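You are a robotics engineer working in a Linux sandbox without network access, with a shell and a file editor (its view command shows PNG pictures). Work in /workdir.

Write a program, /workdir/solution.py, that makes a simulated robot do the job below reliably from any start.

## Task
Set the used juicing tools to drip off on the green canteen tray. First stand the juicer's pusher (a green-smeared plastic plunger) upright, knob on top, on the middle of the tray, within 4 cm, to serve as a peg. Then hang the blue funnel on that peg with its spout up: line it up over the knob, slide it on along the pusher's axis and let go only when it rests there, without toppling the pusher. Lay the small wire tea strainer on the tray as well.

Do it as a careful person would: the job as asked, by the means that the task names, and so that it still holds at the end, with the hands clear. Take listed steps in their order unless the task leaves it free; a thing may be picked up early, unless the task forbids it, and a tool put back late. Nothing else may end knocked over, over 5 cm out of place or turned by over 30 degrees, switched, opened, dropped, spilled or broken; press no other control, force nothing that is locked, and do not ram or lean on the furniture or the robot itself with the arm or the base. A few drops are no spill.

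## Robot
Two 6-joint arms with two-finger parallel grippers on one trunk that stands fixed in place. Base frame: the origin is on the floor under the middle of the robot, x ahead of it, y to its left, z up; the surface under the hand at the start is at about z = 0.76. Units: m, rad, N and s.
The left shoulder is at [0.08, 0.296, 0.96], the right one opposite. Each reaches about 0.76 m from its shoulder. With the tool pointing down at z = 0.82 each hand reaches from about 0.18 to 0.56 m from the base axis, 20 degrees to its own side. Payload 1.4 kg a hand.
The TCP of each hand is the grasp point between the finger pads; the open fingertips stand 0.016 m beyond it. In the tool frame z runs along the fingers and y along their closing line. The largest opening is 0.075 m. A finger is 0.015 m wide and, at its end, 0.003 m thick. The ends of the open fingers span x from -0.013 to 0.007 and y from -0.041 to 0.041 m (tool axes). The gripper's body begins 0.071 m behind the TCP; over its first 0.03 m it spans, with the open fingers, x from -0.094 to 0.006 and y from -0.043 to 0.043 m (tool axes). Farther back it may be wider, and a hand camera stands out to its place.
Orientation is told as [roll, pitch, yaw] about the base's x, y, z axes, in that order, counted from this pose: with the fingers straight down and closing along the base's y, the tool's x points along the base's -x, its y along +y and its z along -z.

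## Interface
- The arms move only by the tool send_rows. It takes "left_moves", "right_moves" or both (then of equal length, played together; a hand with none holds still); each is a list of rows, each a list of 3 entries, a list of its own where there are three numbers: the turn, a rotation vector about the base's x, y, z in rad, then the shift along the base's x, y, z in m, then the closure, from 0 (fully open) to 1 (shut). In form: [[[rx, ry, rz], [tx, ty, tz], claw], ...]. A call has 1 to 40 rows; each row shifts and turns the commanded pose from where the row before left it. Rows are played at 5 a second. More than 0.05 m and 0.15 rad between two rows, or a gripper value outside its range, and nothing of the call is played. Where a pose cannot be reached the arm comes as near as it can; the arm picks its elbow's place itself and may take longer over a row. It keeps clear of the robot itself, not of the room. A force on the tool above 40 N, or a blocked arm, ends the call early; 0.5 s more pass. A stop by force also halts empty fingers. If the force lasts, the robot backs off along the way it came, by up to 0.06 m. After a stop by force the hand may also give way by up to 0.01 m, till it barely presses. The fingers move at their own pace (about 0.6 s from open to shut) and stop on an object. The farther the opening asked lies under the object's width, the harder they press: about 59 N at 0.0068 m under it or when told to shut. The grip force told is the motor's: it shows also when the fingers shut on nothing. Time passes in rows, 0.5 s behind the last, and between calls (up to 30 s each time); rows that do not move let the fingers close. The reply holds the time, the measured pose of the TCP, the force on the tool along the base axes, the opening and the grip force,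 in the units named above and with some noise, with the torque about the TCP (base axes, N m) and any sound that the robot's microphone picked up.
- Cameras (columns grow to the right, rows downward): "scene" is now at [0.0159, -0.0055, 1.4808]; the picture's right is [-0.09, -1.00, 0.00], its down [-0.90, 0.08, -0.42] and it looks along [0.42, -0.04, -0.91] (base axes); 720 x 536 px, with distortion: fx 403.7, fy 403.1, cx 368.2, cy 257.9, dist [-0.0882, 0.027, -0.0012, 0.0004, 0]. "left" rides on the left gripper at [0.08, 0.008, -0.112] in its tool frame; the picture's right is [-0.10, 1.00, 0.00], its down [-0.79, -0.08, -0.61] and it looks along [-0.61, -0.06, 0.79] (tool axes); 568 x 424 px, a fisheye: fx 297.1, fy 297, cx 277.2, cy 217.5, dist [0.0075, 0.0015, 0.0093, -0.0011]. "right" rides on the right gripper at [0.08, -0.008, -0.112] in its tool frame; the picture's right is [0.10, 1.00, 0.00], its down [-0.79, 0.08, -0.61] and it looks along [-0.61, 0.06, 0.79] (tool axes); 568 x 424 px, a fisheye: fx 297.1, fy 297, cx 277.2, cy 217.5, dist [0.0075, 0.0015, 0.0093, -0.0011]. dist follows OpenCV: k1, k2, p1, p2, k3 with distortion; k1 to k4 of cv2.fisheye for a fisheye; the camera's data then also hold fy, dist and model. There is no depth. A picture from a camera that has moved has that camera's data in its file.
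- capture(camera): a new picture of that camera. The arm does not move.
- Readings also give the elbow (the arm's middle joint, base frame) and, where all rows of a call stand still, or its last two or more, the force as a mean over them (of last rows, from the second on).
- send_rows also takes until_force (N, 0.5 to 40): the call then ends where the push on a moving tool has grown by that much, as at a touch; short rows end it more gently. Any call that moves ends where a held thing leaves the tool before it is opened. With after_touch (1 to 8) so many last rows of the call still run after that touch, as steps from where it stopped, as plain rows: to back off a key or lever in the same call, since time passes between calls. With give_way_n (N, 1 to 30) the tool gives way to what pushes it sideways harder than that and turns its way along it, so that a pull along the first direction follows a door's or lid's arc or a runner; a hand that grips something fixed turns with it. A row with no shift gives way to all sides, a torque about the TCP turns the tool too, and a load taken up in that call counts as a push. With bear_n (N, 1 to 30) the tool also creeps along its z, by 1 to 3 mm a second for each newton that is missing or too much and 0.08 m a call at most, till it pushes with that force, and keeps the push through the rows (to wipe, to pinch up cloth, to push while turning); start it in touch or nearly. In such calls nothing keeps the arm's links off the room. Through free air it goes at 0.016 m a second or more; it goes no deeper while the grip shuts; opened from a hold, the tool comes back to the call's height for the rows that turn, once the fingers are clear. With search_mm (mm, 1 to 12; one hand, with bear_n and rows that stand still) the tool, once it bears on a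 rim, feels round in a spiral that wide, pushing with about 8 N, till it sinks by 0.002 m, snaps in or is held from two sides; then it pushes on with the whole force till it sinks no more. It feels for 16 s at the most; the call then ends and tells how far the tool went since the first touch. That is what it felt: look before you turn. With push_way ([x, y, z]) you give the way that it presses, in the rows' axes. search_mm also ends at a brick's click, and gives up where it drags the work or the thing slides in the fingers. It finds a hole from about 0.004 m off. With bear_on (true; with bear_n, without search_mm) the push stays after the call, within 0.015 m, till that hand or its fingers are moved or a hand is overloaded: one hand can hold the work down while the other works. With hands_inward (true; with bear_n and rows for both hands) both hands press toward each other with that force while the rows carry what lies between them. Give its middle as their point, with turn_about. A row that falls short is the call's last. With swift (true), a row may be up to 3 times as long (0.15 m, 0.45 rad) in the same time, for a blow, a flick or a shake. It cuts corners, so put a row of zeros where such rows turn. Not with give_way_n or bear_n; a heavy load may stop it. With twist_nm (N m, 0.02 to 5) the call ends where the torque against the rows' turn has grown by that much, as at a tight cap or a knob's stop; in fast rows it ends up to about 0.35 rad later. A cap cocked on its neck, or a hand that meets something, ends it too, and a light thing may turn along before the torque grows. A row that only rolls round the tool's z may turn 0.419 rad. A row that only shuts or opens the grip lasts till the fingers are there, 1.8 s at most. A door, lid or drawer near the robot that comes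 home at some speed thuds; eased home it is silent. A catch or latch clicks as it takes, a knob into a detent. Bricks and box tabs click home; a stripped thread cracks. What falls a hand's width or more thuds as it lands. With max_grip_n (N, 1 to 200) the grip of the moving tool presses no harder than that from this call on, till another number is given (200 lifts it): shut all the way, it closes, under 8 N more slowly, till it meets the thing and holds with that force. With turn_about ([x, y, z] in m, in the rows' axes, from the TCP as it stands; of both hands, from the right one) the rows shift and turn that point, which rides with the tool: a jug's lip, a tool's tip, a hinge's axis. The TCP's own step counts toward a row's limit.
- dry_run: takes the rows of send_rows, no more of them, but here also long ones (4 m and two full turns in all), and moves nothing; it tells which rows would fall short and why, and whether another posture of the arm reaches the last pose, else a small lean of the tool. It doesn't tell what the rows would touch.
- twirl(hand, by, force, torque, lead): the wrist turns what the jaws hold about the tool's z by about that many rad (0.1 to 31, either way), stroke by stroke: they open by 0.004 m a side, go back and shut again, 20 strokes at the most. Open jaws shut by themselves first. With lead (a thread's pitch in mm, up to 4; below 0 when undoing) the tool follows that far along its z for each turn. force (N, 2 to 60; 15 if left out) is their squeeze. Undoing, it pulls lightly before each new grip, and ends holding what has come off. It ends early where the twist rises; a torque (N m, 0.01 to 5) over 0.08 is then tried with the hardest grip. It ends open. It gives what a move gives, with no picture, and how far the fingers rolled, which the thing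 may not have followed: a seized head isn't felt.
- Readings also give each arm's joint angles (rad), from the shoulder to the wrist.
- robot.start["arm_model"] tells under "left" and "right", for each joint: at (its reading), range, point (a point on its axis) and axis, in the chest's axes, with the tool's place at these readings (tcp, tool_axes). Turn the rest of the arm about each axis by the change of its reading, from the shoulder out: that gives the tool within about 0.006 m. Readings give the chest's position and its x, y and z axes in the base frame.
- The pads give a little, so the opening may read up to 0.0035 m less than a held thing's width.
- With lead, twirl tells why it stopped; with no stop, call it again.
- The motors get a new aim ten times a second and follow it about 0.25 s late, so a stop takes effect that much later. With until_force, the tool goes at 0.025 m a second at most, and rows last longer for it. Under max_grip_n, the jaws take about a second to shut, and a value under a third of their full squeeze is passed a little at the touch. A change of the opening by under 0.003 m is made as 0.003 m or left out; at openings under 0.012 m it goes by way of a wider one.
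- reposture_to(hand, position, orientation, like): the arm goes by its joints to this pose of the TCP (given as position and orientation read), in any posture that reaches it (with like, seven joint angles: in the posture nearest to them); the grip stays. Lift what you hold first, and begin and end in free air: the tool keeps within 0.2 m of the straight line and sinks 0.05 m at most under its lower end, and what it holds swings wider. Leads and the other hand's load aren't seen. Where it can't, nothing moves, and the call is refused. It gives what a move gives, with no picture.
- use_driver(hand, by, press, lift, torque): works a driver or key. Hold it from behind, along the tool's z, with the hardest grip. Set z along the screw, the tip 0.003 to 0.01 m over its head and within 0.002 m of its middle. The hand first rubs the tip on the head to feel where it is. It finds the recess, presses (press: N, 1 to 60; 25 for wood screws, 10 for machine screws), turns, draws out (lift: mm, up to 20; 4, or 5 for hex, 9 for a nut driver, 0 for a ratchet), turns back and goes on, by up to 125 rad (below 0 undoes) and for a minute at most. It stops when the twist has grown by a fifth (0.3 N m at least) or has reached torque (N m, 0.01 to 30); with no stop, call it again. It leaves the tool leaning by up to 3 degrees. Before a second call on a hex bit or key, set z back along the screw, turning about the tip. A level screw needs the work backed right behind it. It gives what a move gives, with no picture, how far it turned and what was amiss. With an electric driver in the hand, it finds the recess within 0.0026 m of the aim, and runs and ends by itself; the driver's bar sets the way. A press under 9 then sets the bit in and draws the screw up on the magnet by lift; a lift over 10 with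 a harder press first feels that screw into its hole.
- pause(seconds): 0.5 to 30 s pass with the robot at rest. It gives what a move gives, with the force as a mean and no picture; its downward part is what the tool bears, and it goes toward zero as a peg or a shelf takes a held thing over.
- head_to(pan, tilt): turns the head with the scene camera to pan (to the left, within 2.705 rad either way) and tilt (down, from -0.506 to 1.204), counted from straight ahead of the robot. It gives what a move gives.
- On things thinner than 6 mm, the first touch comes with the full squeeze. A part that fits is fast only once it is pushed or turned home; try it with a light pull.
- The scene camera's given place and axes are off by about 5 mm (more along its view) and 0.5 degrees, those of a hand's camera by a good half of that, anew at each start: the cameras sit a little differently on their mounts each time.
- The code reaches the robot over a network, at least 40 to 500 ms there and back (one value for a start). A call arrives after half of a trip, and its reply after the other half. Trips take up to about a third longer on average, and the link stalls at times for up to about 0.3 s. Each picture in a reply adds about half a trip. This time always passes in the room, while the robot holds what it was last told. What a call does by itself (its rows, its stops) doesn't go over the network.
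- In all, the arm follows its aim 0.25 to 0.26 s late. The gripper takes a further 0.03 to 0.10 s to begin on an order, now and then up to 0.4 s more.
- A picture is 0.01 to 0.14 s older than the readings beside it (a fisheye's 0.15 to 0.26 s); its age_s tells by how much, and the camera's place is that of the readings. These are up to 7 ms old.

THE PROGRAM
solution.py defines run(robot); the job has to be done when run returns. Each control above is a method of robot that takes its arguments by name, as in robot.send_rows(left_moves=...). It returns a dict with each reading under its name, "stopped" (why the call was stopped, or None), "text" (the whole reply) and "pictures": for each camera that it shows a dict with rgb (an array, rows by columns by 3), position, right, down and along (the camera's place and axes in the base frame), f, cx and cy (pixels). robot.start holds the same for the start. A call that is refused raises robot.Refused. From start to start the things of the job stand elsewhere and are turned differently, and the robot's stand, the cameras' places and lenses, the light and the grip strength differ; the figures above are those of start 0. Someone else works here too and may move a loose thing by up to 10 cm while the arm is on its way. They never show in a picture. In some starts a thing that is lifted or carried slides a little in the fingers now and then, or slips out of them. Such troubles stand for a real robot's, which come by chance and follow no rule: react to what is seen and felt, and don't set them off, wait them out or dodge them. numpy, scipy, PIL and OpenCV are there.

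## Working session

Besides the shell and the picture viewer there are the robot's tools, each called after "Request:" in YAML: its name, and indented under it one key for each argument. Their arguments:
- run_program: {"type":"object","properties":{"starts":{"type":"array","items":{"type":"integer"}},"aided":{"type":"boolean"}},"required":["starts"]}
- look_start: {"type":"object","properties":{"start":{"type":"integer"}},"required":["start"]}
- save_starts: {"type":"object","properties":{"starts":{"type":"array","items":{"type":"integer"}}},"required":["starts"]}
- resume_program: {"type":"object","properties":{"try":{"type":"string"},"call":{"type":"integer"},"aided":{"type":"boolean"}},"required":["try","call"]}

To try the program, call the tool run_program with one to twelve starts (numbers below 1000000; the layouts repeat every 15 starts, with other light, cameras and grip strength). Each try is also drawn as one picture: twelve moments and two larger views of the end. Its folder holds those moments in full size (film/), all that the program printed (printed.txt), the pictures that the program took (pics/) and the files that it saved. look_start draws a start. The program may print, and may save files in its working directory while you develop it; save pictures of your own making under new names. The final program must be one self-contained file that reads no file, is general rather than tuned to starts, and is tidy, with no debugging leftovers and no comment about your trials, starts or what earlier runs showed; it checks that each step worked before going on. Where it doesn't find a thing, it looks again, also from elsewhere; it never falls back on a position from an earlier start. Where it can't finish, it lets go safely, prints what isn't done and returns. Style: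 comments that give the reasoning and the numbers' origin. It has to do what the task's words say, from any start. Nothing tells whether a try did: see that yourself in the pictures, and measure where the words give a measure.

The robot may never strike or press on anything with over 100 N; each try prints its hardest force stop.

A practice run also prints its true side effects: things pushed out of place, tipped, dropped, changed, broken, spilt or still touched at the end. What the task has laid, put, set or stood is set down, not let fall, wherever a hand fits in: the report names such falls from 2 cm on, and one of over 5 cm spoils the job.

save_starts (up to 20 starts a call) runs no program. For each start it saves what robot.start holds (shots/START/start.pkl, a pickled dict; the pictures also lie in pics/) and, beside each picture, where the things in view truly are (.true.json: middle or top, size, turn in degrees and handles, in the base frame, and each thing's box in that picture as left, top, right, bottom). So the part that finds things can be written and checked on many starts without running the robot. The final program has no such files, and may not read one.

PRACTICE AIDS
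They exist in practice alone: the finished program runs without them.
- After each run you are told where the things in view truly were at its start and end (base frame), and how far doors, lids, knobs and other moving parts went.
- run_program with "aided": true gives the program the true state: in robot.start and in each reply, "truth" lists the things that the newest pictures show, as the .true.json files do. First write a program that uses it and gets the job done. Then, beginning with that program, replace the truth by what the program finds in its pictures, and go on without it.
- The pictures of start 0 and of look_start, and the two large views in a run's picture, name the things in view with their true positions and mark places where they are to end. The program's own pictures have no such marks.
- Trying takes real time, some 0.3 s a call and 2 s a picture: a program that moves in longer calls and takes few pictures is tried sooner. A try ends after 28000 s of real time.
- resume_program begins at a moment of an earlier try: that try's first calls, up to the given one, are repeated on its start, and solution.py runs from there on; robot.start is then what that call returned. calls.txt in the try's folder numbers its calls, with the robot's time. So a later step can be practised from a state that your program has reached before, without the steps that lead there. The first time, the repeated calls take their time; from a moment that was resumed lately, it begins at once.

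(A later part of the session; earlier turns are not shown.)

Request:
run_program:
  starts: [27,28,29,30,31,32,33,34,35,36,37,38]
  aided: true

```text
start 27: the program ran to its end; ended at 242 s after 162 calls; force stops 0; side effects: none; picture: runs/008_start27/film.png
truly, at the start (base frame, m): juicer pusher middle [0.612, 0.13, 0.833], turned -139.0 degrees; serving tray top [0.49, -0.19, 0.764], turned -90.0 degrees; funnel middle [0.47, 0.12, 0.822], turned -90.0 degrees; tea strainer middle [0.351, 0.199, 0.784], turned -87.0 degrees; pulp lump middle [0.455, 0.321, 0.792], turned 99.0 degrees; pulp lump middle [0.458, 0.301, 0.795], turned 160.0 degrees; pulp box middle [0.456, 0.317, 0.805], turned -90.0 degrees; pulp lump middle [0.459, 0.3, 0.779], turned -39.0 degrees; pulp lump middle [0.458, 0.329, 0.78], turned -89.0 degrees; canteen tray middle [0.49, -0.19, 0.771], turned -90.0 degrees; pulp lump middle [0.487, 0.329, 0.797], turned -149.0 degrees; pulp lump middle [0.488, 0.299, 0.789], turned -108.0 degrees; pulp lump middle [0.487, 0.333, 0.782], turned 10.0 degrees; right juicer latch middle [0.539, 0.233, 0.89], turned to 0.0 degrees (shut 0.0, open 28.0); left juicer latch middle [0.539, 0.401, 0.89], turned to 0.0 degrees (shut 0.0, open 28.0); juicer lid middle [0.562, 0.317, 0.947], turned -90.0 degrees
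truly, at the end (base frame, m): juicer pusher middle [0.491, -0.196, 0.837], turned 151.0 degrees; serving tray top [0.49, -0.19, 0.764], turned -90.0 degrees; funnel middle [0.49, -0.206, 0.914], turned -90.0 degrees; tea strainer middle [0.464, -0.059, 0.788], turned -15.0 degrees; juicer lid middle [0.562, 0.317, 0.947], turned -90.0 degrees; yellow power lead middle [0.495, 0.58, 1.003]; left juicer latch middle [0.539, 0.401, 0.89], turned to 0.0 degrees (shut 0.0, open 28.0); pulp lump middle [0.455, 0.321, 0.792], turned 99.0 degrees; pulp lump middle [0.458, 0.301, 0.795], turned 160.0 degrees; pulp box middle [0.456, 0.317, 0.805], turned -90.0 degrees; pulp lump middle [0.458, 0.329, 0.78], turned -89.0 degrees; right juicer latch middle [0.539, 0.233, 0.89], turned to 0.0 degrees (shut 0.0, open 28.0); pulp lump middle [0.487, 0.333, 0.782], turned 10.0 degrees; juicer strainer middle [0.59, 0.311, 0.889], turned -90.0 degrees; canteen tray middle [0.49, -0.19, 0.771], turned -90.0 degrees; film roll middle [0.456, -0.562, 1.152], turned to -0.0 degrees (shut 0.0, open 360.0)
truly, parts that move: right juicer latch turns from 0 (shut) to 28 (open) degrees: 0 at the start, 0 to 0 on the way, 0 at the end; left juicer latch turns from 0 (shut) to 28 (open) degrees: 0 at the start, 0 to 0 on the way, 0 at the end; sealer drawer slides from 0 (shut) to 125 (open) mm: 0 at the start, 0 to 0 on the way, 0 at the end; sealer power switch turns from -10 (shut) to 10 (open) degrees: -10 at the start, -10 to -10 on the way, -10 at the end; film roll turns from 0 (shut) to 360 (open) degrees: -0 at the start, -0 to -0 on the way, -0 at the end; sealer plate slides from 0 (shut) to 26 (open) mm: -0 at the start, -0 to -0 on the way, -0 at the end; golden syrup bottle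 flip lid turns from 0 (shut) to 150 (open) degrees: -0 at the start, -0 to -0 on the way, -0 at the end; tool drawer slides from 0 (shut) to 340 (open) mm: 0 at the start, 0 to 0 on the way, 0 at the end
[162] Done: all three tools are on the tray.

start 28: the program ran to its end; ended at 354 s after 253 calls; force stops 0; side effects: none; picture: runs/008_start28/film.png
truly, at the start (base frame, m): juicer pusher middle [0.619, 0.134, 0.833], turned -117.0 degrees; serving tray top [0.44, -0.14, 0.764], turned -90.0 degrees; funnel middle [0.459, 0.184, 0.822], turned -112.0 degrees; tea strainer middle [0.3, 0.21, 0.784], turned -90.0 degrees; pulp lump middle [0.405, 0.371, 0.792], turned 99.0 degrees; pulp box middle [0.406, 0.367, 0.805], turned -90.0 degrees; right juicer latch middle [0.489, 0.283, 0.89], turned to 0.0 degrees (shut 0.0, open 28.0); pulp lump middle [0.408, 0.379, 0.78], turned -89.0 degrees; canteen tray middle [0.44, -0.14, 0.771], turned -90.0 degrees; sealer drawer middle [0.366, -0.512, 0.822], slid to 0.0 (shut 0.0, open 0.125); cup sealer middle [0.402, -0.507, 0.97], turned -90.0 degrees; juicer lid middle [0.512, 0.367, 0.947], turned -90.0 degrees; juicer middle [0.534, 0.367, 0.835], turned -90.0 degrees; juicer strainer middle [0.54, 0.361, 0.889], turned -90.0 degrees; tool drawer middle [0.438, 0.2, 0.647], slid to 0.0 (shut 0.0, open 0.34); film roll middle [0.406, -0.512, 1.152], turned to -0.0 degrees (shut 0.0, open 360.0)
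truly, at the end (base frame, m): juicer pusher middle [0.447, -0.173, 0.837], turned -158.0 degrees; serving tray top [0.447, -0.169, 0.764], turned -91.0 degrees; funnel middle [0.437, -0.17, 0.913], turned 166.0 degrees; tea strainer middle [0.485, -0.009, 0.793], turned -33.0 degrees; pulp lump middle [0.408, 0.351, 0.795], turned 160.0 degrees; pulp lump middle [0.405, 0.371, 0.792], turned 99.0 degrees; pulp box middle [0.406, 0.367, 0.805], turned -90.0 degrees; right juicer latch middle [0.489, 0.283, 0.89], turned to 0.0 degrees (shut 0.0, open 28.0); pulp lump middle [0.409, 0.35, 0.779], turned -39.0 degrees; juicer lid middle [0.512, 0.367, 0.947], turned -90.0 degrees; pulp lump middle [0.438, 0.349, 0.789], turned -108.0 degrees; sealer plate middle [0.391, -0.512, 0.944], slid to -0.0 (shut 0.0, open 0.026); film roll middle [0.406, -0.512, 1.152], turned to -0.0 degrees (shut 0.0, open 360.0); cup sealer middle [0.402, -0.507, 0.97], turned -90.0 degrees; pulp lump middle [0.437, 0.383, 0.782], turned 10.0 degrees; left juicer latch middle [0.489, 0.451, 0.89], turned to 0.0 degrees (shut 0.0, open 28.0)
truly, parts that move: right juicer latch turns from 0 (shut) to 28 (open) degrees: 0 at the start, 0 to 0 on the way, 0 at the end; sealer drawer slides from 0 (shut) to 125 (open) mm: 0 at the start, 0 to 0 on the way, 0 at the end; tool drawer slides from 0 (shut) to 340 (open) mm: 0 at the start, 0 to 0 on the way, 0 at the end; film roll turns from 0 (shut) to 360 (open) degrees: -0 at the start, -0 to -0 on the way, -0 at the end; left juicer latch turns from 0 (shut) to 28 (open) degrees: 0 at the start, 0 to 0 on the way, 0 at the end; sealer power switch turns from -10 (shut) to 10 (open) degrees: -10 at the start, -10 to -10 on the way, -10 at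 the end; sealer plate slides from 0 (shut) to 26 (open) mm: -0 at the start, -0 to -0 on the way, -0 at the end; golden syrup bottle flip lid turns from 0 (shut) to 150 (open) degrees: -0 at the start, -0 to -0 on the way, -0 at the end
[150] Could not lay the strainer on the tray yet: the left arm was stopped: stopped in row 11 (left hand): the held thing left the tool; the commanded pose is now the measured one
[253] Done: all three tools are on the tray.

start 29: the program ran to its end; ended at 277 s after 208 calls; force stops 0; side effects: none; picture: runs/008_start29/film.png
truly, at the start (base frame, m): juicer pusher middle [0.648, 0.19, 0.833], turned 89.0 degrees; serving tray top [0.39, -0.14, 0.764], turned -90.0 degrees; funnel middle [0.407, 0.171, 0.822], turned 19.0 degrees; tea strainer middle [0.229, 0.336, 0.784], turned 93.0 degrees; canteen tray middle [0.39, -0.14, 0.771], turned -90.0 degrees; pulp lump middle [0.355, 0.371, 0.792], turned 99.0 degrees; pulp box middle [0.356, 0.367, 0.805], turned -90.0 degrees; cup sealer middle [0.352, -0.507, 0.97], turned -90.0 degrees; pulp lump middle [0.358, 0.351, 0.795], turned 160.0 degrees; left juicer latch middle [0.439, 0.451, 0.89], turned to 0.0 degrees (shut 0.0, open 28.0); sealer drawer middle [0.316, -0.512, 0.822], slid to 0.0 (shut 0.0, open 0.125); yellow power lead middle [0.395, 0.63, 1.003]; plastic cup middle [0.491, 0.504, 0.823], turned 110.0 degrees; juicer lid middle [0.462, 0.367, 0.947], turned -90.0 degrees; juicer middle [0.484, 0.367, 0.835], turned -90.0 degrees; juicer strainer middle [0.49, 0.361, 0.889], turned -90.0 degrees
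truly, at the end (base frame, m): juicer pusher middle [0.393, -0.142, 0.837], turned 40.0 degrees; serving tray top [0.39, -0.14, 0.764], turned -90.0 degrees; funnel middle [0.4, -0.148, 0.915], turned -41.0 degrees; tea strainer middle [0.358, 0.012, 0.788], turned -167.0 degrees; juicer lid middle [0.462, 0.367, 0.947], turned -90.0 degrees; right juicer latch middle [0.439, 0.283, 0.89], turned to 0.0 degrees (shut 0.0, open 28.0); left juicer latch middle [0.439, 0.451, 0.89], turned to 0.0 degrees (shut 0.0, open 28.0); pulp lump middle [0.358, 0.351, 0.795], turned 160.0 degrees; pulp box middle [0.356, 0.367, 0.805], turned -90.0 degrees; juicer strainer middle [0.49, 0.361, 0.889], turned -90.0 degrees; pulp lump middle [0.355, 0.371, 0.792], turned 99.0 degrees; film roll middle [0.356, -0.512, 1.152], turned to -0.0 degrees (shut 0.0, open 360.0); pulp lump middle [0.358, 0.379, 0.78], turned -89.0 degrees; yellow power lead middle [0.395, 0.63, 1.003]; cup sealer middle [0.352, -0.507, 0.97], turned -90.0 degrees; sealer plate middle [0.341, -0.512, 0.944], slid to -0.0 (shut 0.0, open 0.026)
truly, parts that move: left juicer latch turns from 0 (shut) to 28 (open) degrees: 0 at the start, 0 to 0 on the way, 0 at the end; sealer drawer slides from 0 (shut) to 125 (open) mm: 0 at the start, 0 to 0 on the way, 0 at the end; right juicer latch turns from 0 (shut) to 28 (open) degrees: 0 at the start, 0 to 0 on the way, 0 at the end; film roll turns from 0 (shut) to 360 (open) degrees: -0 at the start, -0 to -0 on the way, -0 at the end; sealer plate slides from 0 (shut) to 26 (open) mm: -0 at the start, -0 to -0 on the way, -0 at the end; sealer power switch turns from -10 (shut) to 10 (open) degrees: -10 at the start, -10 to -10 on the way, -10 at the end; tool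 drawer slides from 0 (shut) to 340 (open) mm: 0 at the start, 0 to 0 on the way, 0 at the end; golden syrup bottle flip lid turns from 0 (shut) to 150 (open) degrees: -0 at the start, -0 to -0 on the way, -0 at the end
[139] Could not lay the strainer on the tray yet: the strainer is not where it was
[208] Done: all three tools are on the tray.

start 30: the program ran to its end; ended at 306 s after 173 calls; force stops 0; side effects: none; picture: runs/008_start30/film.png
truly, at the start (base frame, m): juicer pusher middle [0.542, 0.148, 0.833], turned -156.0 degrees; serving tray top [0.39, -0.14, 0.764], turned -90.0 degrees; funnel middle [0.37, 0.17, 0.822], turned -90.0 degrees; tea strainer middle [0.243, 0.203, 0.784], turned 95.0 degrees; right juicer latch middle [0.439, 0.283, 0.89], turned to 0.0 degrees (shut 0.0, open 28.0); juicer strainer middle [0.49, 0.361, 0.889], turned -90.0 degrees; juicer lid middle [0.462, 0.367, 0.947], turned -90.0 degrees; juicer middle [0.484, 0.367, 0.835], turned -90.0 degrees; juicer cord middle [0.632, 0.269, 0.775]; canteen tray middle [0.39, -0.14, 0.771], turned -90.0 degrees; pulp lump middle [0.358, 0.351, 0.795], turned 160.0 degrees; pulp box middle [0.356, 0.367, 0.805], turned -90.0 degrees; cup sealer middle [0.352, -0.507, 0.97], turned -90.0 degrees; sealer drawer middle [0.316, -0.512, 0.822], slid to 0.0 (shut 0.0, open 0.125); pulp lump middle [0.355, 0.371, 0.792], turned 99.0 degrees; plastic cup middle [0.643, 0.367, 0.823], turned 90.0 degrees
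truly, at the end (base frame, m): juicer pusher middle [0.393, -0.148, 0.837], turned 144.0 degrees; serving tray top [0.39, -0.14, 0.764], turned -90.0 degrees; funnel middle [0.382, -0.151, 0.914], turned -160.0 degrees; tea strainer middle [0.352, -0.012, 0.788], turned -151.0 degrees; juicer lid middle [0.462, 0.367, 0.947], turned -90.0 degrees; right juicer latch middle [0.439, 0.283, 0.89], turned to 0.0 degrees (shut 0.0, open 28.0); left juicer latch middle [0.439, 0.451, 0.89], turned to 0.0 degrees (shut 0.0, open 28.0); pulp lump middle [0.358, 0.351, 0.795], turned 160.0 degrees; pulp box middle [0.356, 0.367, 0.805], turned -90.0 degrees; pulp lump middle [0.355, 0.371, 0.792], turned 99.0 degrees; film roll middle [0.356, -0.512, 1.152], turned to -0.0 degrees (shut 0.0, open 360.0); sealer plate middle [0.341, -0.512, 0.944], slid to -0.0 (shut 0.0, open 0.026); cup sealer middle [0.352, -0.507, 0.97], turned -90.0 degrees; pulp lump middle [0.358, 0.379, 0.78], turned -89.0 degrees; juicer strainer middle [0.49, 0.361, 0.889], turned -90.0 degrees; yellow power lead middle [0.395, 0.63, 1.003]
truly, parts that move: right juicer latch turns from 0 (shut) to 28 (open) degrees: 0 at the start, 0 to 0 on the way, 0 at the end; sealer drawer slides from 0 (shut) to 125 (open) mm: 0 at the start, 0 to 0 on the way, 0 at the end; sealer power switch turns from -10 (shut) to 10 (open) degrees: -10 at the start, -10 to -10 on the way, -10 at the end; left juicer latch turns from 0 (shut) to 28 (open) degrees: 0 at the start, 0 to 0 on the way, 0 at the end; film roll turns from 0 (shut) to 360 (open) degrees: -0 at the start, -0 to -0 on the way, -0 at the end; sealer plate slides from 0 (shut) to 26 (open) mm: -0 at the start, -0 to -0 on the way, -0 at the end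; tool drawer slides from 0 (shut) to 340 (open) mm: 0 at the start, 0 to 0 on the way, 0 at the end; golden syrup bottle flip lid turns from 0 (shut) to 150 (open) degrees: -0 at the start, -0 to -0 on the way, -0 at the end
[121] Could not lay the strainer on the tray yet: the strainer is not where it was
[173] Done: all three tools are on the tray.

start 31: the program ran to its end; ended at 194 s after 154 calls; force stops 0; side effects: none; picture: runs/008_start31/film.png
truly, at the start (base frame, m): juicer pusher middle [0.694, 0.216, 0.833], turned 151.0 degrees; serving tray top [0.44, -0.09, 0.764], turned -90.0 degrees; funnel middle [0.413, 0.222, 0.822], turned -90.0 degrees; tea strainer middle [0.299, 0.314, 0.784], turned -84.0 degrees; pulp lump middle [0.408, 0.401, 0.795], turned 160.0 degrees; pulp lump middle [0.409, 0.4, 0.779], turned -39.0 degrees; pulp lump middle [0.405, 0.421, 0.792], turned 99.0 degrees; pulp box middle [0.406, 0.417, 0.805], turned -90.0 degrees; right juicer latch middle [0.489, 0.333, 0.89], turned to 0.0 degrees (shut 0.0, open 28.0); canteen tray middle [0.44, -0.09, 0.771], turned -90.0 degrees; pulp lump middle [0.408, 0.429, 0.78], turned -89.0 degrees; pulp lump middle [0.437, 0.429, 0.797], turned -149.0 degrees; pulp lump middle [0.437, 0.433, 0.782], turned 10.0 degrees; juicer lid middle [0.512, 0.417, 0.947], turned -90.0 degrees; sealer drawer middle [0.366, -0.462, 0.822], slid to 0.0 (shut 0.0, open 0.125); cup sealer middle [0.402, -0.457, 0.97], turned -90.0 degrees
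truly, at the end (base frame, m): juicer pusher middle [0.443, -0.095, 0.837], turned 142.0 degrees; serving tray top [0.44, -0.09, 0.764], turned -90.0 degrees; funnel middle [0.433, -0.099, 0.914], turned -150.0 degrees; tea strainer middle [0.409, 0.034, 0.788], turned -148.0 degrees; film roll middle [0.406, -0.462, 1.152], turned to -0.0 degrees (shut 0.0, open 360.0); sealer plate middle [0.391, -0.462, 0.944], slid to -0.0 (shut 0.0, open 0.026); juicer lid middle [0.512, 0.417, 0.947], turned -90.0 degrees; cup sealer middle [0.402, -0.457, 0.97], turned -90.0 degrees; right juicer latch middle [0.489, 0.333, 0.89], turned to 0.0 degrees (shut 0.0, open 28.0); pulp lump middle [0.408, 0.401, 0.795], turned 160.0 degrees; pulp lump middle [0.405, 0.421, 0.792], turned 99.0 degrees; pulp box middle [0.406, 0.417, 0.805], turned -90.0 degrees; sealer power switch middle [0.336, -0.547, 1.006], turned to -10.0 degrees (shut -10.0, open 10.0); left juicer latch middle [0.489, 0.501, 0.89], turned to 0.0 degrees (shut 0.0, open 28.0); pulp lump middle [0.409, 0.4, 0.779], turned -39.0 degrees; pulp lump middle [0.408, 0.429, 0.78], turned -89.0 degrees
truly, parts that move: right juicer latch turns from 0 (shut) to 28 (open) degrees: 0 at the start, 0 to 0 on the way, 0 at the end; sealer drawer slides from 0 (shut) to 125 (open) mm: 0 at the start, 0 to 0 on the way, 0 at the end; left juicer latch turns from 0 (shut) to 28 (open) degrees: 0 at the start, 0 to 0 on the way, 0 at the end; film roll turns from 0 (shut) to 360 (open) degrees: -0 at the start, -0 to -0 on the way, -0 at the end; sealer power switch turns from -10 (shut) to 10 (open) degrees: -10 at the start, -10 to -10 on the way, -10 at the end; sealer plate slides from 0 (shut) to 26 (open) mm: -0 at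 the start, -0 to -0 on the way, -0 at the end; tool drawer slides from 0 (shut) to 340 (open) mm: 0 at the start, 0 to 0 on the way, 0 at the end; golden syrup bottle flip lid turns from 0 (shut) to 150 (open) degrees: -0 at the start, -0 to -0 on the way, -0 at the end
[154] Done: all three tools are on the tray.

start 32: the program ran to its end; ended at 268 s after 191 calls; force stops 0; side effects: none; picture: runs/008_start32/film.png
truly, at the start (base frame, m): juicer pusher middle [0.652, 0.178, 0.833], turned 76.0 degrees; serving tray top [0.49, -0.14, 0.764], turned -90.0 degrees; funnel middle [0.491, 0.176, 0.822], turned -33.0 degrees; tea strainer middle [0.338, 0.186, 0.784], turned 98.0 degrees; pulp lump middle [0.458, 0.351, 0.795], turned 160.0 degrees; pulp lump middle [0.455, 0.371, 0.792], turned 99.0 degrees; pulp lump middle [0.459, 0.35, 0.779], turned -39.0 degrees; pulp box middle [0.456, 0.367, 0.805], turned -90.0 degrees; pulp lump middle [0.488, 0.349, 0.789], turned -108.0 degrees; pulp lump middle [0.487, 0.379, 0.797], turned -149.0 degrees; canteen tray middle [0.49, -0.14, 0.771], turned -90.0 degrees; pulp lump middle [0.487, 0.383, 0.782], turned 10.0 degrees; sealer drawer middle [0.416, -0.512, 0.822], slid to 0.0 (shut 0.0, open 0.125); sealer plate middle [0.441, -0.512, 0.944], slid to -0.0 (shut 0.0, open 0.026); right juicer latch middle [0.539, 0.283, 0.89], turned to 0.0 degrees (shut 0.0, open 28.0); cup sealer middle [0.452, -0.507, 0.97], turned -90.0 degrees
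truly, at the end (base frame, m): juicer pusher middle [0.494, -0.148, 0.837], turned 6.0 degrees; serving tray top [0.49, -0.14, 0.764], turned -90.0 degrees; funnel middle [0.501, -0.153, 0.914], turned -32.0 degrees; tea strainer middle [0.454, -0.03, 0.788], turned 31.0 degrees; juicer lid middle [0.562, 0.367, 0.947], turned -90.0 degrees; pulp lump middle [0.458, 0.351, 0.795], turned 160.0 degrees; pulp lump middle [0.455, 0.371, 0.792], turned 99.0 degrees; right juicer latch middle [0.539, 0.283, 0.89], turned to 0.0 degrees (shut 0.0, open 28.0); pulp box middle [0.456, 0.367, 0.805], turned -90.0 degrees; film roll middle [0.456, -0.512, 1.152], turned to -0.0 degrees (shut 0.0, open 360.0); left juicer latch middle [0.539, 0.451, 0.89], turned to 0.0 degrees (shut 0.0, open 28.0); pulp lump middle [0.459, 0.35, 0.779], turned -39.0 degrees; pulp lump middle [0.458, 0.379, 0.78], turned -89.0 degrees; sealer plate middle [0.441, -0.512, 0.944], slid to -0.0 (shut 0.0, open 0.026); cup sealer middle [0.452, -0.507, 0.97], turned -90.0 degrees; pulp lump middle [0.487, 0.383, 0.782], turned 10.0 degrees
truly, parts that move: sealer drawer slides from 0 (shut) to 125 (open) mm: 0 at the start, 0 to 0 on the way, 0 at the end; sealer plate slides from 0 (shut) to 26 (open) mm: -0 at the start, -0 to -0 on the way, -0 at the end; right juicer latch turns from 0 (shut) to 28 (open) degrees: 0 at the start, 0 to 0 on the way, 0 at the end; film roll turns from 0 (shut) to 360 (open) degrees: -0 at the start, -0 to -0 on the way, -0 at the end; left juicer latch turns from 0 (shut) to 28 (open) degrees: 0 at the start, 0 to 0 on the way, 0 at the end; sealer power switch turns from -10 (shut) to 10 (open) degrees: -10 at the start, -10 to -10 on the way, -10 at the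 end; golden syrup bottle flip lid turns from 0 (shut) to 150 (open) degrees: -0 at the start, -0 to -0 on the way, -0 at the end; tool drawer slides from 0 (shut) to 340 (open) mm: 0 at the start, 0 to 0 on the way, 0 at the end
[122] Could not lay the strainer on the tray yet: the strainer is not where it was
[136] Could not lay the strainer on the tray yet: the strainer is not where it was
[191] Done: all three tools are on the tray.

start 33: the program ran to its end; ended at 262 s after 211 calls; force stops 0; side effects: none; picture: runs/008_start33/film.png
truly, at the start (base frame, m): juicer pusher middle [0.704, 0.177, 0.833], turned -106.0 degrees; serving tray top [0.49, -0.14, 0.764], turned -90.0 degrees; funnel middle [0.484, 0.17, 0.822], turned 175.0 degrees; tea strainer middle [0.33, 0.194, 0.784], turned -94.0 degrees; pulp lump middle [0.458, 0.351, 0.795], turned 160.0 degrees; pulp lump middle [0.455, 0.371, 0.792], turned 99.0 degrees; pulp lump middle [0.459, 0.35, 0.779], turned -39.0 degrees; pulp box middle [0.456, 0.367, 0.805], turned -90.0 degrees; pulp lump middle [0.488, 0.349, 0.789], turned -108.0 degrees; pulp lump middle [0.487, 0.379, 0.797], turned -149.0 degrees; sealer drawer middle [0.416, -0.512, 0.822], slid to 0.0 (shut 0.0, open 0.125); canteen tray middle [0.49, -0.14, 0.771], turned -90.0 degrees; sealer plate middle [0.441, -0.512, 0.944], slid to -0.0 (shut 0.0, open 0.026); pulp lump middle [0.487, 0.383, 0.782], turned 10.0 degrees; cup sealer middle [0.452, -0.507, 0.97], turned -90.0 degrees; right juicer latch middle [0.539, 0.283, 0.89], turned to 0.0 degrees (shut 0.0, open 28.0)
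truly, at the end (base frame, m): juicer pusher middle [0.489, -0.142, 0.837], turned -156.0 degrees; serving tray top [0.49, -0.14, 0.764], turned -90.0 degrees; funnel middle [0.478, -0.142, 0.913], turned 176.0 degrees; tea strainer middle [0.442, -0.009, 0.788], turned -15.0 degrees; juicer lid middle [0.562, 0.367, 0.947], turned -90.0 degrees; film roll middle [0.456, -0.512, 1.152], turned to -0.0 degrees (shut 0.0, open 360.0); pulp lump middle [0.458, 0.351, 0.795], turned 160.0 degrees; pulp lump middle [0.455, 0.371, 0.792], turned 99.0 degrees; sealer plate middle [0.441, -0.512, 0.944], slid to -0.0 (shut 0.0, open 0.026); pulp box middle [0.456, 0.367, 0.805], turned -90.0 degrees; right juicer latch middle [0.539, 0.283, 0.89], turned to 0.0 degrees (shut 0.0, open 28.0); cup sealer middle [0.452, -0.507, 0.97], turned -90.0 degrees; pulp lump middle [0.458, 0.379, 0.78], turned -89.0 degrees; left juicer latch middle [0.539, 0.451, 0.89], turned to 0.0 degrees (shut 0.0, open 28.0); pulp lump middle [0.487, 0.383, 0.782], turned 10.0 degrees; yellow power lead middle [0.495, 0.63, 1.003]
truly, parts that move: sealer drawer slides from 0 (shut) to 125 (open) mm: 0 at the start, 0 to 0 on the way, 0 at the end; sealer plate slides from 0 (shut) to 26 (open) mm: -0 at the start, -0 to -0 on the way, -0 at the end; right juicer latch turns from 0 (shut) to 28 (open) degrees: 0 at the start, 0 to 0 on the way, 0 at the end; film roll turns from 0 (shut) to 360 (open) degrees: -0 at the start, -0 to -0 on the way, -0 at the end; left juicer latch turns from 0 (shut) to 28 (open) degrees: 0 at the start, 0 to 0 on the way, 0 at the end; sealer power switch turns from -10 (shut) to 10 (open) degrees: -10 at the start, -10 to -10 on the way, -10 at the end; tool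 drawer slides from 0 (shut) to 340 (open) mm: 0 at the start, 0 to 0 on the way, 0 at the end
[211] Done: all three tools are on the tray.

start 34: the program ran to its end; ended at 250 s after 191 calls; force stops 0; side effects: none; picture: runs/008_start34/film.png
truly, at the start (base frame, m): juicer pusher middle [0.627, 0.179, 0.833], turned -175.0 degrees; serving tray top [0.44, -0.14, 0.764], turned -90.0 degrees; funnel middle [0.411, 0.183, 0.822], turned -95.0 degrees; tea strainer middle [0.275, 0.307, 0.784], turned 92.0 degrees; pulp box middle [0.406, 0.367, 0.805], turned -90.0 degrees; right juicer latch middle [0.489, 0.283, 0.89], turned to 0.0 degrees (shut 0.0, open 28.0); pulp lump middle [0.408, 0.379, 0.78], turned -89.0 degrees; canteen tray middle [0.44, -0.14, 0.771], turned -90.0 degrees; sealer plate middle [0.391, -0.512, 0.944], slid to -0.0 (shut 0.0, open 0.026); sealer drawer middle [0.366, -0.512, 0.822], slid to 0.0 (shut 0.0, open 0.125); cup sealer middle [0.402, -0.507, 0.97], turned -90.0 degrees; juicer lid middle [0.512, 0.367, 0.947], turned -90.0 degrees; juicer middle [0.534, 0.367, 0.835], turned -90.0 degrees; juicer strainer middle [0.54, 0.361, 0.889], turned -90.0 degrees; tool drawer middle [0.438, 0.2, 0.647], slid to 0.0 (shut 0.0, open 0.34); plastic cup middle [0.541, 0.504, 0.823], turned 110.0 degrees
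truly, at the end (base frame, m): juicer pusher middle [0.442, -0.146, 0.837], turned 135.0 degrees; serving tray top [0.44, -0.14, 0.764], turned -90.0 degrees; funnel middle [0.432, -0.148, 0.914], turned -164.0 degrees; tea strainer middle [0.405, -0.012, 0.788], turned -150.0 degrees; juicer lid middle [0.512, 0.367, 0.947], turned -90.0 degrees; right juicer latch middle [0.489, 0.283, 0.89], turned to 0.0 degrees (shut 0.0, open 28.0); pulp lump middle [0.408, 0.351, 0.795], turned 160.0 degrees; pulp lump middle [0.405, 0.371, 0.792], turned 99.0 degrees; pulp box middle [0.406, 0.367, 0.805], turned -90.0 degrees; left juicer latch middle [0.489, 0.451, 0.89], turned to 0.0 degrees (shut 0.0, open 28.0); film roll middle [0.406, -0.512, 1.152], turned to -0.0 degrees (shut 0.0, open 360.0); pulp lump middle [0.409, 0.35, 0.779], turned -39.0 degrees; pulp lump middle [0.408, 0.379, 0.78], turned -89.0 degrees; sealer plate middle [0.391, -0.512, 0.944], slid to -0.0 (shut 0.0, open 0.026); cup sealer middle [0.402, -0.507, 0.97], turned -90.0 degrees; pulp lump middle [0.437, 0.383, 0.782], turned 10.0 degrees
truly, parts that move: right juicer latch turns from 0 (shut) to 28 (open) degrees: 0 at the start, 0 to 0 on the way, 0 at the end; sealer plate slides from 0 (shut) to 26 (open) mm: -0 at the start, -0 to -0 on the way, -0 at the end; sealer drawer slides from 0 (shut) to 125 (open) mm: 0 at the start, 0 to 0 on the way, 0 at the end; tool drawer slides from 0 (shut) to 340 (open) mm: 0 at the start, 0 to 0 on the way, 0 at the end; left juicer latch turns from 0 (shut) to 28 (open) degrees: 0 at the start, 0 to 0 on the way, 0 at the end; sealer power switch turns from -10 (shut) to 10 (open) degrees: -10 at the start, -10 to -10 on the way, -10 at the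 end; film roll turns from 0 (shut) to 360 (open) degrees: -0 at the start, -0 to -0 on the way, -0 at the end; golden syrup bottle flip lid turns from 0 (shut) to 150 (open) degrees: -0 at the start, -0 to -0 on the way, -0 at the end
[191] Done: all three tools are on the tray.

start 35: the program ran to its end; ended at 245 s after 171 calls; force stops 0; side effects: none; picture: runs/008_start35/film.png
truly, at the start (base frame, m): juicer pusher middle [0.67, 0.2, 0.833], turned 9.0 degrees; serving tray top [0.44, -0.09, 0.764], turned -90.0 degrees; funnel middle [0.426, 0.241, 0.822], turned 177.0 degrees; tea strainer middle [0.3, 0.26, 0.784], turned -90.0 degrees; pulp lump middle [0.405, 0.421, 0.792], turned 99.0 degrees; canteen tray middle [0.44, -0.09, 0.771], turned -90.0 degrees; pulp box middle [0.406, 0.417, 0.805], turned -90.0 degrees; right juicer latch middle [0.489, 0.333, 0.89], turned to 0.0 degrees (shut 0.0, open 28.0); pulp lump middle [0.408, 0.429, 0.78], turned -89.0 degrees; juicer lid middle [0.512, 0.417, 0.947], turned -90.0 degrees; sealer drawer middle [0.366, -0.462, 0.822], slid to 0.0 (shut 0.0, open 0.125); cup sealer middle [0.402, -0.457, 0.97], turned -90.0 degrees; juicer middle [0.534, 0.417, 0.835], turned -90.0 degrees; juicer strainer middle [0.54, 0.411, 0.889], turned -90.0 degrees; tool drawer middle [0.438, 0.25, 0.647], slid to 0.0 (shut 0.0, open 0.34); plastic cup middle [0.541, 0.554, 0.823], turned 110.0 degrees
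truly, at the end (base frame, m): juicer pusher middle [0.441, -0.094, 0.837], turned -21.0 degrees; serving tray top [0.44, -0.09, 0.764], turned -90.0 degrees; funnel middle [0.444, -0.084, 0.914], turned 67.0 degrees; tea strainer middle [0.426, 0.02, 0.788], turned 0.0 degrees; film roll middle [0.406, -0.462, 1.152], turned to -0.0 degrees (shut 0.0, open 360.0); sealer plate middle [0.391, -0.462, 0.944], slid to -0.0 (shut 0.0, open 0.026); cup sealer middle [0.402, -0.457, 0.97], turned -90.0 degrees; juicer lid middle [0.512, 0.417, 0.947], turned -90.0 degrees; right juicer latch middle [0.489, 0.333, 0.89], turned to 0.0 degrees (shut 0.0, open 28.0); pulp lump middle [0.408, 0.401, 0.795], turned 160.0 degrees; pulp lump middle [0.405, 0.421, 0.792], turned 99.0 degrees; pulp box middle [0.406, 0.417, 0.805], turned -90.0 degrees; sealer power switch middle [0.336, -0.547, 1.006], turned to -10.0 degrees (shut -10.0, open 10.0); pulp lump middle [0.409, 0.4, 0.779], turned -38.0 degrees; left juicer latch middle [0.489, 0.501, 0.89], turned to 0.0 degrees (shut 0.0, open 28.0); pulp lump middle [0.408, 0.429, 0.78], turned -89.0 degrees
truly, parts that move: right juicer latch turns from 0 (shut) to 28 (open) degrees: 0 at the start, 0 to 0 on the way, 0 at the end; sealer drawer slides from 0 (shut) to 125 (open) mm: 0 at the start, 0 to 0 on the way, 0 at the end; tool drawer slides from 0 (shut) to 340 (open) mm: 0 at the start, 0 to 0 on the way, 0 at the end; film roll turns from 0 (shut) to 360 (open) degrees: -0 at the start, -0 to -0 on the way, -0 at the end; left juicer latch turns from 0 (shut) to 28 (open) degrees: 0 at the start, 0 to 0 on the way, 0 at the end; sealer power switch turns from -10 (shut) to 10 (open) degrees: -10 at the start,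 -10 to -10 on the way, -10 at the end; sealer plate slides from 0 (shut) to 26 (open) mm: -0 at the start, -0 to -0 on the way, -0 at the end; golden syrup bottle flip lid turns from 0 (shut) to 150 (open) degrees: -0 at the start, -0 to -0 on the way, -0 at the end
[118] Could not lay the strainer on the tray yet: the strainer is not where it was
[171] Done: all three tools are on the tray.

start 36: the program ran to its end; ended at 238 s after 168 calls; force stops 0; side effects: none; picture: runs/008_start36/film.png
truly, at the start (base frame, m): juicer pusher middle [0.736, 0.2, 0.833], turned 17.0 degrees; serving tray top [0.49, -0.09, 0.764], turned -90.0 degrees; funnel middle [0.508, 0.229, 0.822], turned -32.0 degrees; tea strainer middle [0.329, 0.365, 0.784], turned -93.0 degrees; canteen tray middle [0.49, -0.09, 0.771], turned -90.0 degrees; pulp lump middle [0.455, 0.421, 0.792], turned 99.0 degrees; pulp box middle [0.456, 0.417, 0.805], turned -90.0 degrees; pulp lump middle [0.458, 0.429, 0.78], turned -89.0 degrees; right juicer latch middle [0.539, 0.333, 0.89], turned to 0.0 degrees (shut 0.0, open 28.0); sealer drawer middle [0.416, -0.462, 0.822], slid to 0.0 (shut 0.0, open 0.125); sealer plate middle [0.441, -0.462, 0.944], slid to -0.0 (shut 0.0, open 0.026); cup sealer middle [0.452, -0.457, 0.97], turned -90.0 degrees; juicer lid middle [0.562, 0.417, 0.947], turned -90.0 degrees; juicer middle [0.584, 0.417, 0.835], turned -90.0 degrees; juicer strainer middle [0.59, 0.411, 0.889], turned -90.0 degrees; tool drawer middle [0.488, 0.25, 0.647], slid to 0.0 (shut 0.0, open 0.34)
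truly, at the end (base frame, m): juicer pusher middle [0.492, -0.095, 0.837], turned 7.0 degrees; serving tray top [0.49, -0.09, 0.764], turned -90.0 degrees; funnel middle [0.493, -0.104, 0.914], turned -81.0 degrees; tea strainer middle [0.454, 0.036, 0.788], turned -150.0 degrees; film roll middle [0.456, -0.462, 1.152], turned to -0.0 degrees (shut 0.0, open 360.0); sealer plate middle [0.441, -0.462, 0.944], slid to -0.0 (shut 0.0, open 0.026); cup sealer middle [0.452, -0.457, 0.97], turned -90.0 degrees; right juicer latch middle [0.539, 0.333, 0.89], turned to 0.0 degrees (shut 0.0, open 28.0); juicer lid middle [0.562, 0.417, 0.947], turned -90.0 degrees; pulp lump middle [0.458, 0.401, 0.795], turned 160.0 degrees; pulp lump middle [0.455, 0.421, 0.792], turned 99.0 degrees; sealer power switch middle [0.386, -0.547, 1.006], turned to -10.0 degrees (shut -10.0, open 10.0); pulp box middle [0.456, 0.417, 0.805], turned -90.0 degrees; pulp lump middle [0.459, 0.4, 0.779], turned -39.0 degrees; pulp lump middle [0.458, 0.429, 0.78], turned -89.0 degrees; pulp lump middle [0.488, 0.399, 0.789], turned -108.0 degrees
truly, parts that move: right juicer latch turns from 0 (shut) to 28 (open) degrees: 0 at the start, 0 to 0 on the way, 0 at the end; sealer drawer slides from 0 (shut) to 125 (open) mm: 0 at the start, 0 to 0 on the way, 0 at the end; sealer plate slides from 0 (shut) to 26 (open) mm: -0 at the start, -0 to -0 on the way, -0 at the end; tool drawer slides from 0 (shut) to 340 (open) mm: 0 at the start, 0 to 0 on the way, 0 at the end; film roll turns from 0 (shut) to 360 (open) degrees: -0 at the start, -0 to -0 on the way, -0 at the end; sealer power switch turns from -10 (shut) to 10 (open) degrees: -10 at the start, -10 to -10 on the way, -10 at the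 end; left juicer latch turns from 0 (shut) to 28 (open) degrees: 0 at the start, 0 to 0 on the way, 0 at the end; golden syrup bottle flip lid turns from 0 (shut) to 150 (open) degrees: -0 at the start, -0 to -0 on the way, -0 at the end
[168] Done: all three tools are on the tray.

start 37: the program ran to its end; ended at 338 s after 193 calls; force stops 0; side effects: none; picture: runs/008_start37/film.png
truly, at the start (base frame, m): juicer pusher middle [0.517, 0.143, 0.833], turned -174.0 degrees; serving tray top [0.39, -0.19, 0.764], turned -90.0 degrees; funnel middle [0.362, 0.147, 0.822], turned 86.0 degrees; tea strainer middle [0.25, 0.16, 0.784], turned -90.0 degrees; canteen tray middle [0.39, -0.19, 0.771], turned -90.0 degrees; yellow power lead middle [0.395, 0.58, 1.003]; left juicer latch middle [0.439, 0.401, 0.89], turned to 0.0 degrees (shut 0.0, open 28.0); juicer lid middle [0.462, 0.317, 0.947], turned -90.0 degrees; cup sealer middle [0.352, -0.557, 0.97], turned -90.0 degrees; sealer drawer middle [0.316, -0.562, 0.822], slid to 0.0 (shut 0.0, open 0.125); pulp lump middle [0.355, 0.321, 0.792], turned 99.0 degrees; pulp box middle [0.356, 0.317, 0.805], turned -90.0 degrees; pulp lump middle [0.358, 0.329, 0.78], turned -89.0 degrees; pulp lump middle [0.358, 0.301, 0.795], turned 160.0 degrees; pulp lump middle [0.359, 0.3, 0.779], turned -39.0 degrees; juicer strainer middle [0.49, 0.311, 0.889], turned -90.0 degrees
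truly, at the end (base frame, m): juicer pusher middle [0.388, -0.19, 0.837], turned 105.0 degrees; serving tray top [0.389, -0.188, 0.764], turned -90.0 degrees; funnel middle [0.39, -0.181, 0.914], turned 76.0 degrees; tea strainer middle [0.364, -0.034, 0.788], turned -21.0 degrees; juicer lid middle [0.462, 0.317, 0.947], turned -90.0 degrees; left juicer latch middle [0.439, 0.401, 0.89], turned to 0.0 degrees (shut 0.0, open 28.0); yellow power lead middle [0.395, 0.58, 1.003]; right juicer latch middle [0.439, 0.233, 0.89], turned to 0.0 degrees (shut 0.0, open 28.0); pulp box middle [0.356, 0.317, 0.805], turned -90.0 degrees; pulp lump middle [0.355, 0.321, 0.792], turned 99.0 degrees; pulp lump middle [0.358, 0.301, 0.795], turned 160.0 degrees; juicer strainer middle [0.49, 0.311, 0.889], turned -90.0 degrees; pulp lump middle [0.358, 0.329, 0.78], turned -89.0 degrees; juicer middle [0.484, 0.317, 0.835], turned -90.0 degrees; canteen tray middle [0.389, -0.188, 0.771], turned -90.0 degrees; film roll middle [0.356, -0.562, 1.152], turned to -0.0 degrees (shut 0.0, open 360.0)
truly, parts that move: left juicer latch turns from 0 (shut) to 28 (open) degrees: 0 at the start, 0 to 0 on the way, 0 at the end; sealer drawer slides from 0 (shut) to 125 (open) mm: 0 at the start, 0 to 0 on the way, 0 at the end; right juicer latch turns from 0 (shut) to 28 (open) degrees: 0 at the start, 0 to 0 on the way, 0 at the end; film roll turns from 0 (shut) to 360 (open) degrees: -0 at the start, -0 to -0 on the way, -0 at the end; sealer plate slides from 0 (shut) to 26 (open) mm: -0 at the start, -0 to -0 on the way, -0 at the end; tool drawer slides from 0 (shut) to 340 (open) mm: 0 at the start, 0 to 0 on the way, 0 at the end
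[137] Could not lay the strainer on the tray yet: the left arm was stopped: stopped in row 3 (left hand): the held thing left the tool; the commanded pose is now the measured one
[193] Done: all three tools are on the tray.

start 38: the program ran to its end; ended at 252 s after 170 calls; force stops 0; side effects: none; picture: runs/008_start38/film.png
truly, at the start (base frame, m): juicer pusher middle [0.568, 0.108, 0.833], turned 56.0 degrees; serving tray top [0.39, -0.19, 0.764], turned -90.0 degrees; funnel middle [0.374, 0.157, 0.822], turned 3.0 degrees; tea strainer middle [0.25, 0.16, 0.784], turned -90.0 degrees; canteen tray middle [0.39, -0.19, 0.771], turned -90.0 degrees; yellow power lead middle [0.395, 0.58, 1.003]; left juicer latch middle [0.439, 0.401, 0.89], turned to 0.0 degrees (shut 0.0, open 28.0); juicer lid middle [0.462, 0.317, 0.947], turned -90.0 degrees; cup sealer middle [0.352, -0.557, 0.97], turned -90.0 degrees; sealer drawer middle [0.316, -0.562, 0.822], slid to 0.0 (shut 0.0, open 0.125); pulp lump middle [0.355, 0.321, 0.792], turned 99.0 degrees; pulp box middle [0.356, 0.317, 0.805], turned -90.0 degrees; pulp lump middle [0.358, 0.329, 0.78], turned -89.0 degrees; pulp lump middle [0.358, 0.301, 0.795], turned 160.0 degrees; juicer strainer middle [0.49, 0.311, 0.889], turned -90.0 degrees; plastic cup middle [0.491, 0.454, 0.823], turned 110.0 degrees
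truly, at the end (base frame, m): juicer pusher middle [0.391, -0.198, 0.837], turned 6.0 degrees; serving tray top [0.39, -0.19, 0.764], turned -90.0 degrees; funnel middle [0.399, -0.201, 0.914], turned -17.0 degrees; tea strainer middle [0.405, -0.046, 0.788], turned -15.0 degrees; juicer lid middle [0.462, 0.317, 0.947], turned -90.0 degrees; left juicer latch middle [0.439, 0.401, 0.89], turned to 0.0 degrees (shut 0.0, open 28.0); right juicer latch middle [0.439, 0.233, 0.89], turned to 0.0 degrees (shut 0.0, open 28.0); pulp lump middle [0.358, 0.301, 0.795], turned 160.0 degrees; pulp box middle [0.356, 0.317, 0.805], turned -90.0 degrees; pulp lump middle [0.355, 0.321, 0.792], turned 99.0 degrees; pulp lump middle [0.358, 0.329, 0.78], turned -89.0 degrees; juicer strainer middle [0.49, 0.311, 0.889], turned -90.0 degrees; yellow power lead middle [0.395, 0.58, 1.003]; juicer middle [0.484, 0.317, 0.835], turned -90.0 degrees; canteen tray middle [0.39, -0.19, 0.771], turned -90.0 degrees; film roll middle [0.356, -0.562, 1.152], turned to -0.0 degrees (shut 0.0, open 360.0)
truly, parts that move: left juicer latch turns from 0 (shut) to 28 (open) degrees: 0 at the start, 0 to 0 on the way, 0 at the end; sealer drawer slides from 0 (shut) to 125 (open) mm: 0 at the start, 0 to 0 on the way, 0 at the end; right juicer latch turns from 0 (shut) to 28 (open) degrees: 0 at the start, 0 to 0 on the way, 0 at the end; film roll turns from 0 (shut) to 360 (open) degrees: -0 at the start, -0 to -0 on the way, -0 at the end; sealer plate slides from 0 (shut) to 26 (open) mm: -0 at the start, -0 to -0 on the way, -0 at the end; tool drawer slides from 0 (shut) to 340 (open) mm: 0 at the start, 0 to 0 on the way, 0 at the end
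[170] Done: all three tools are on the tray.
```

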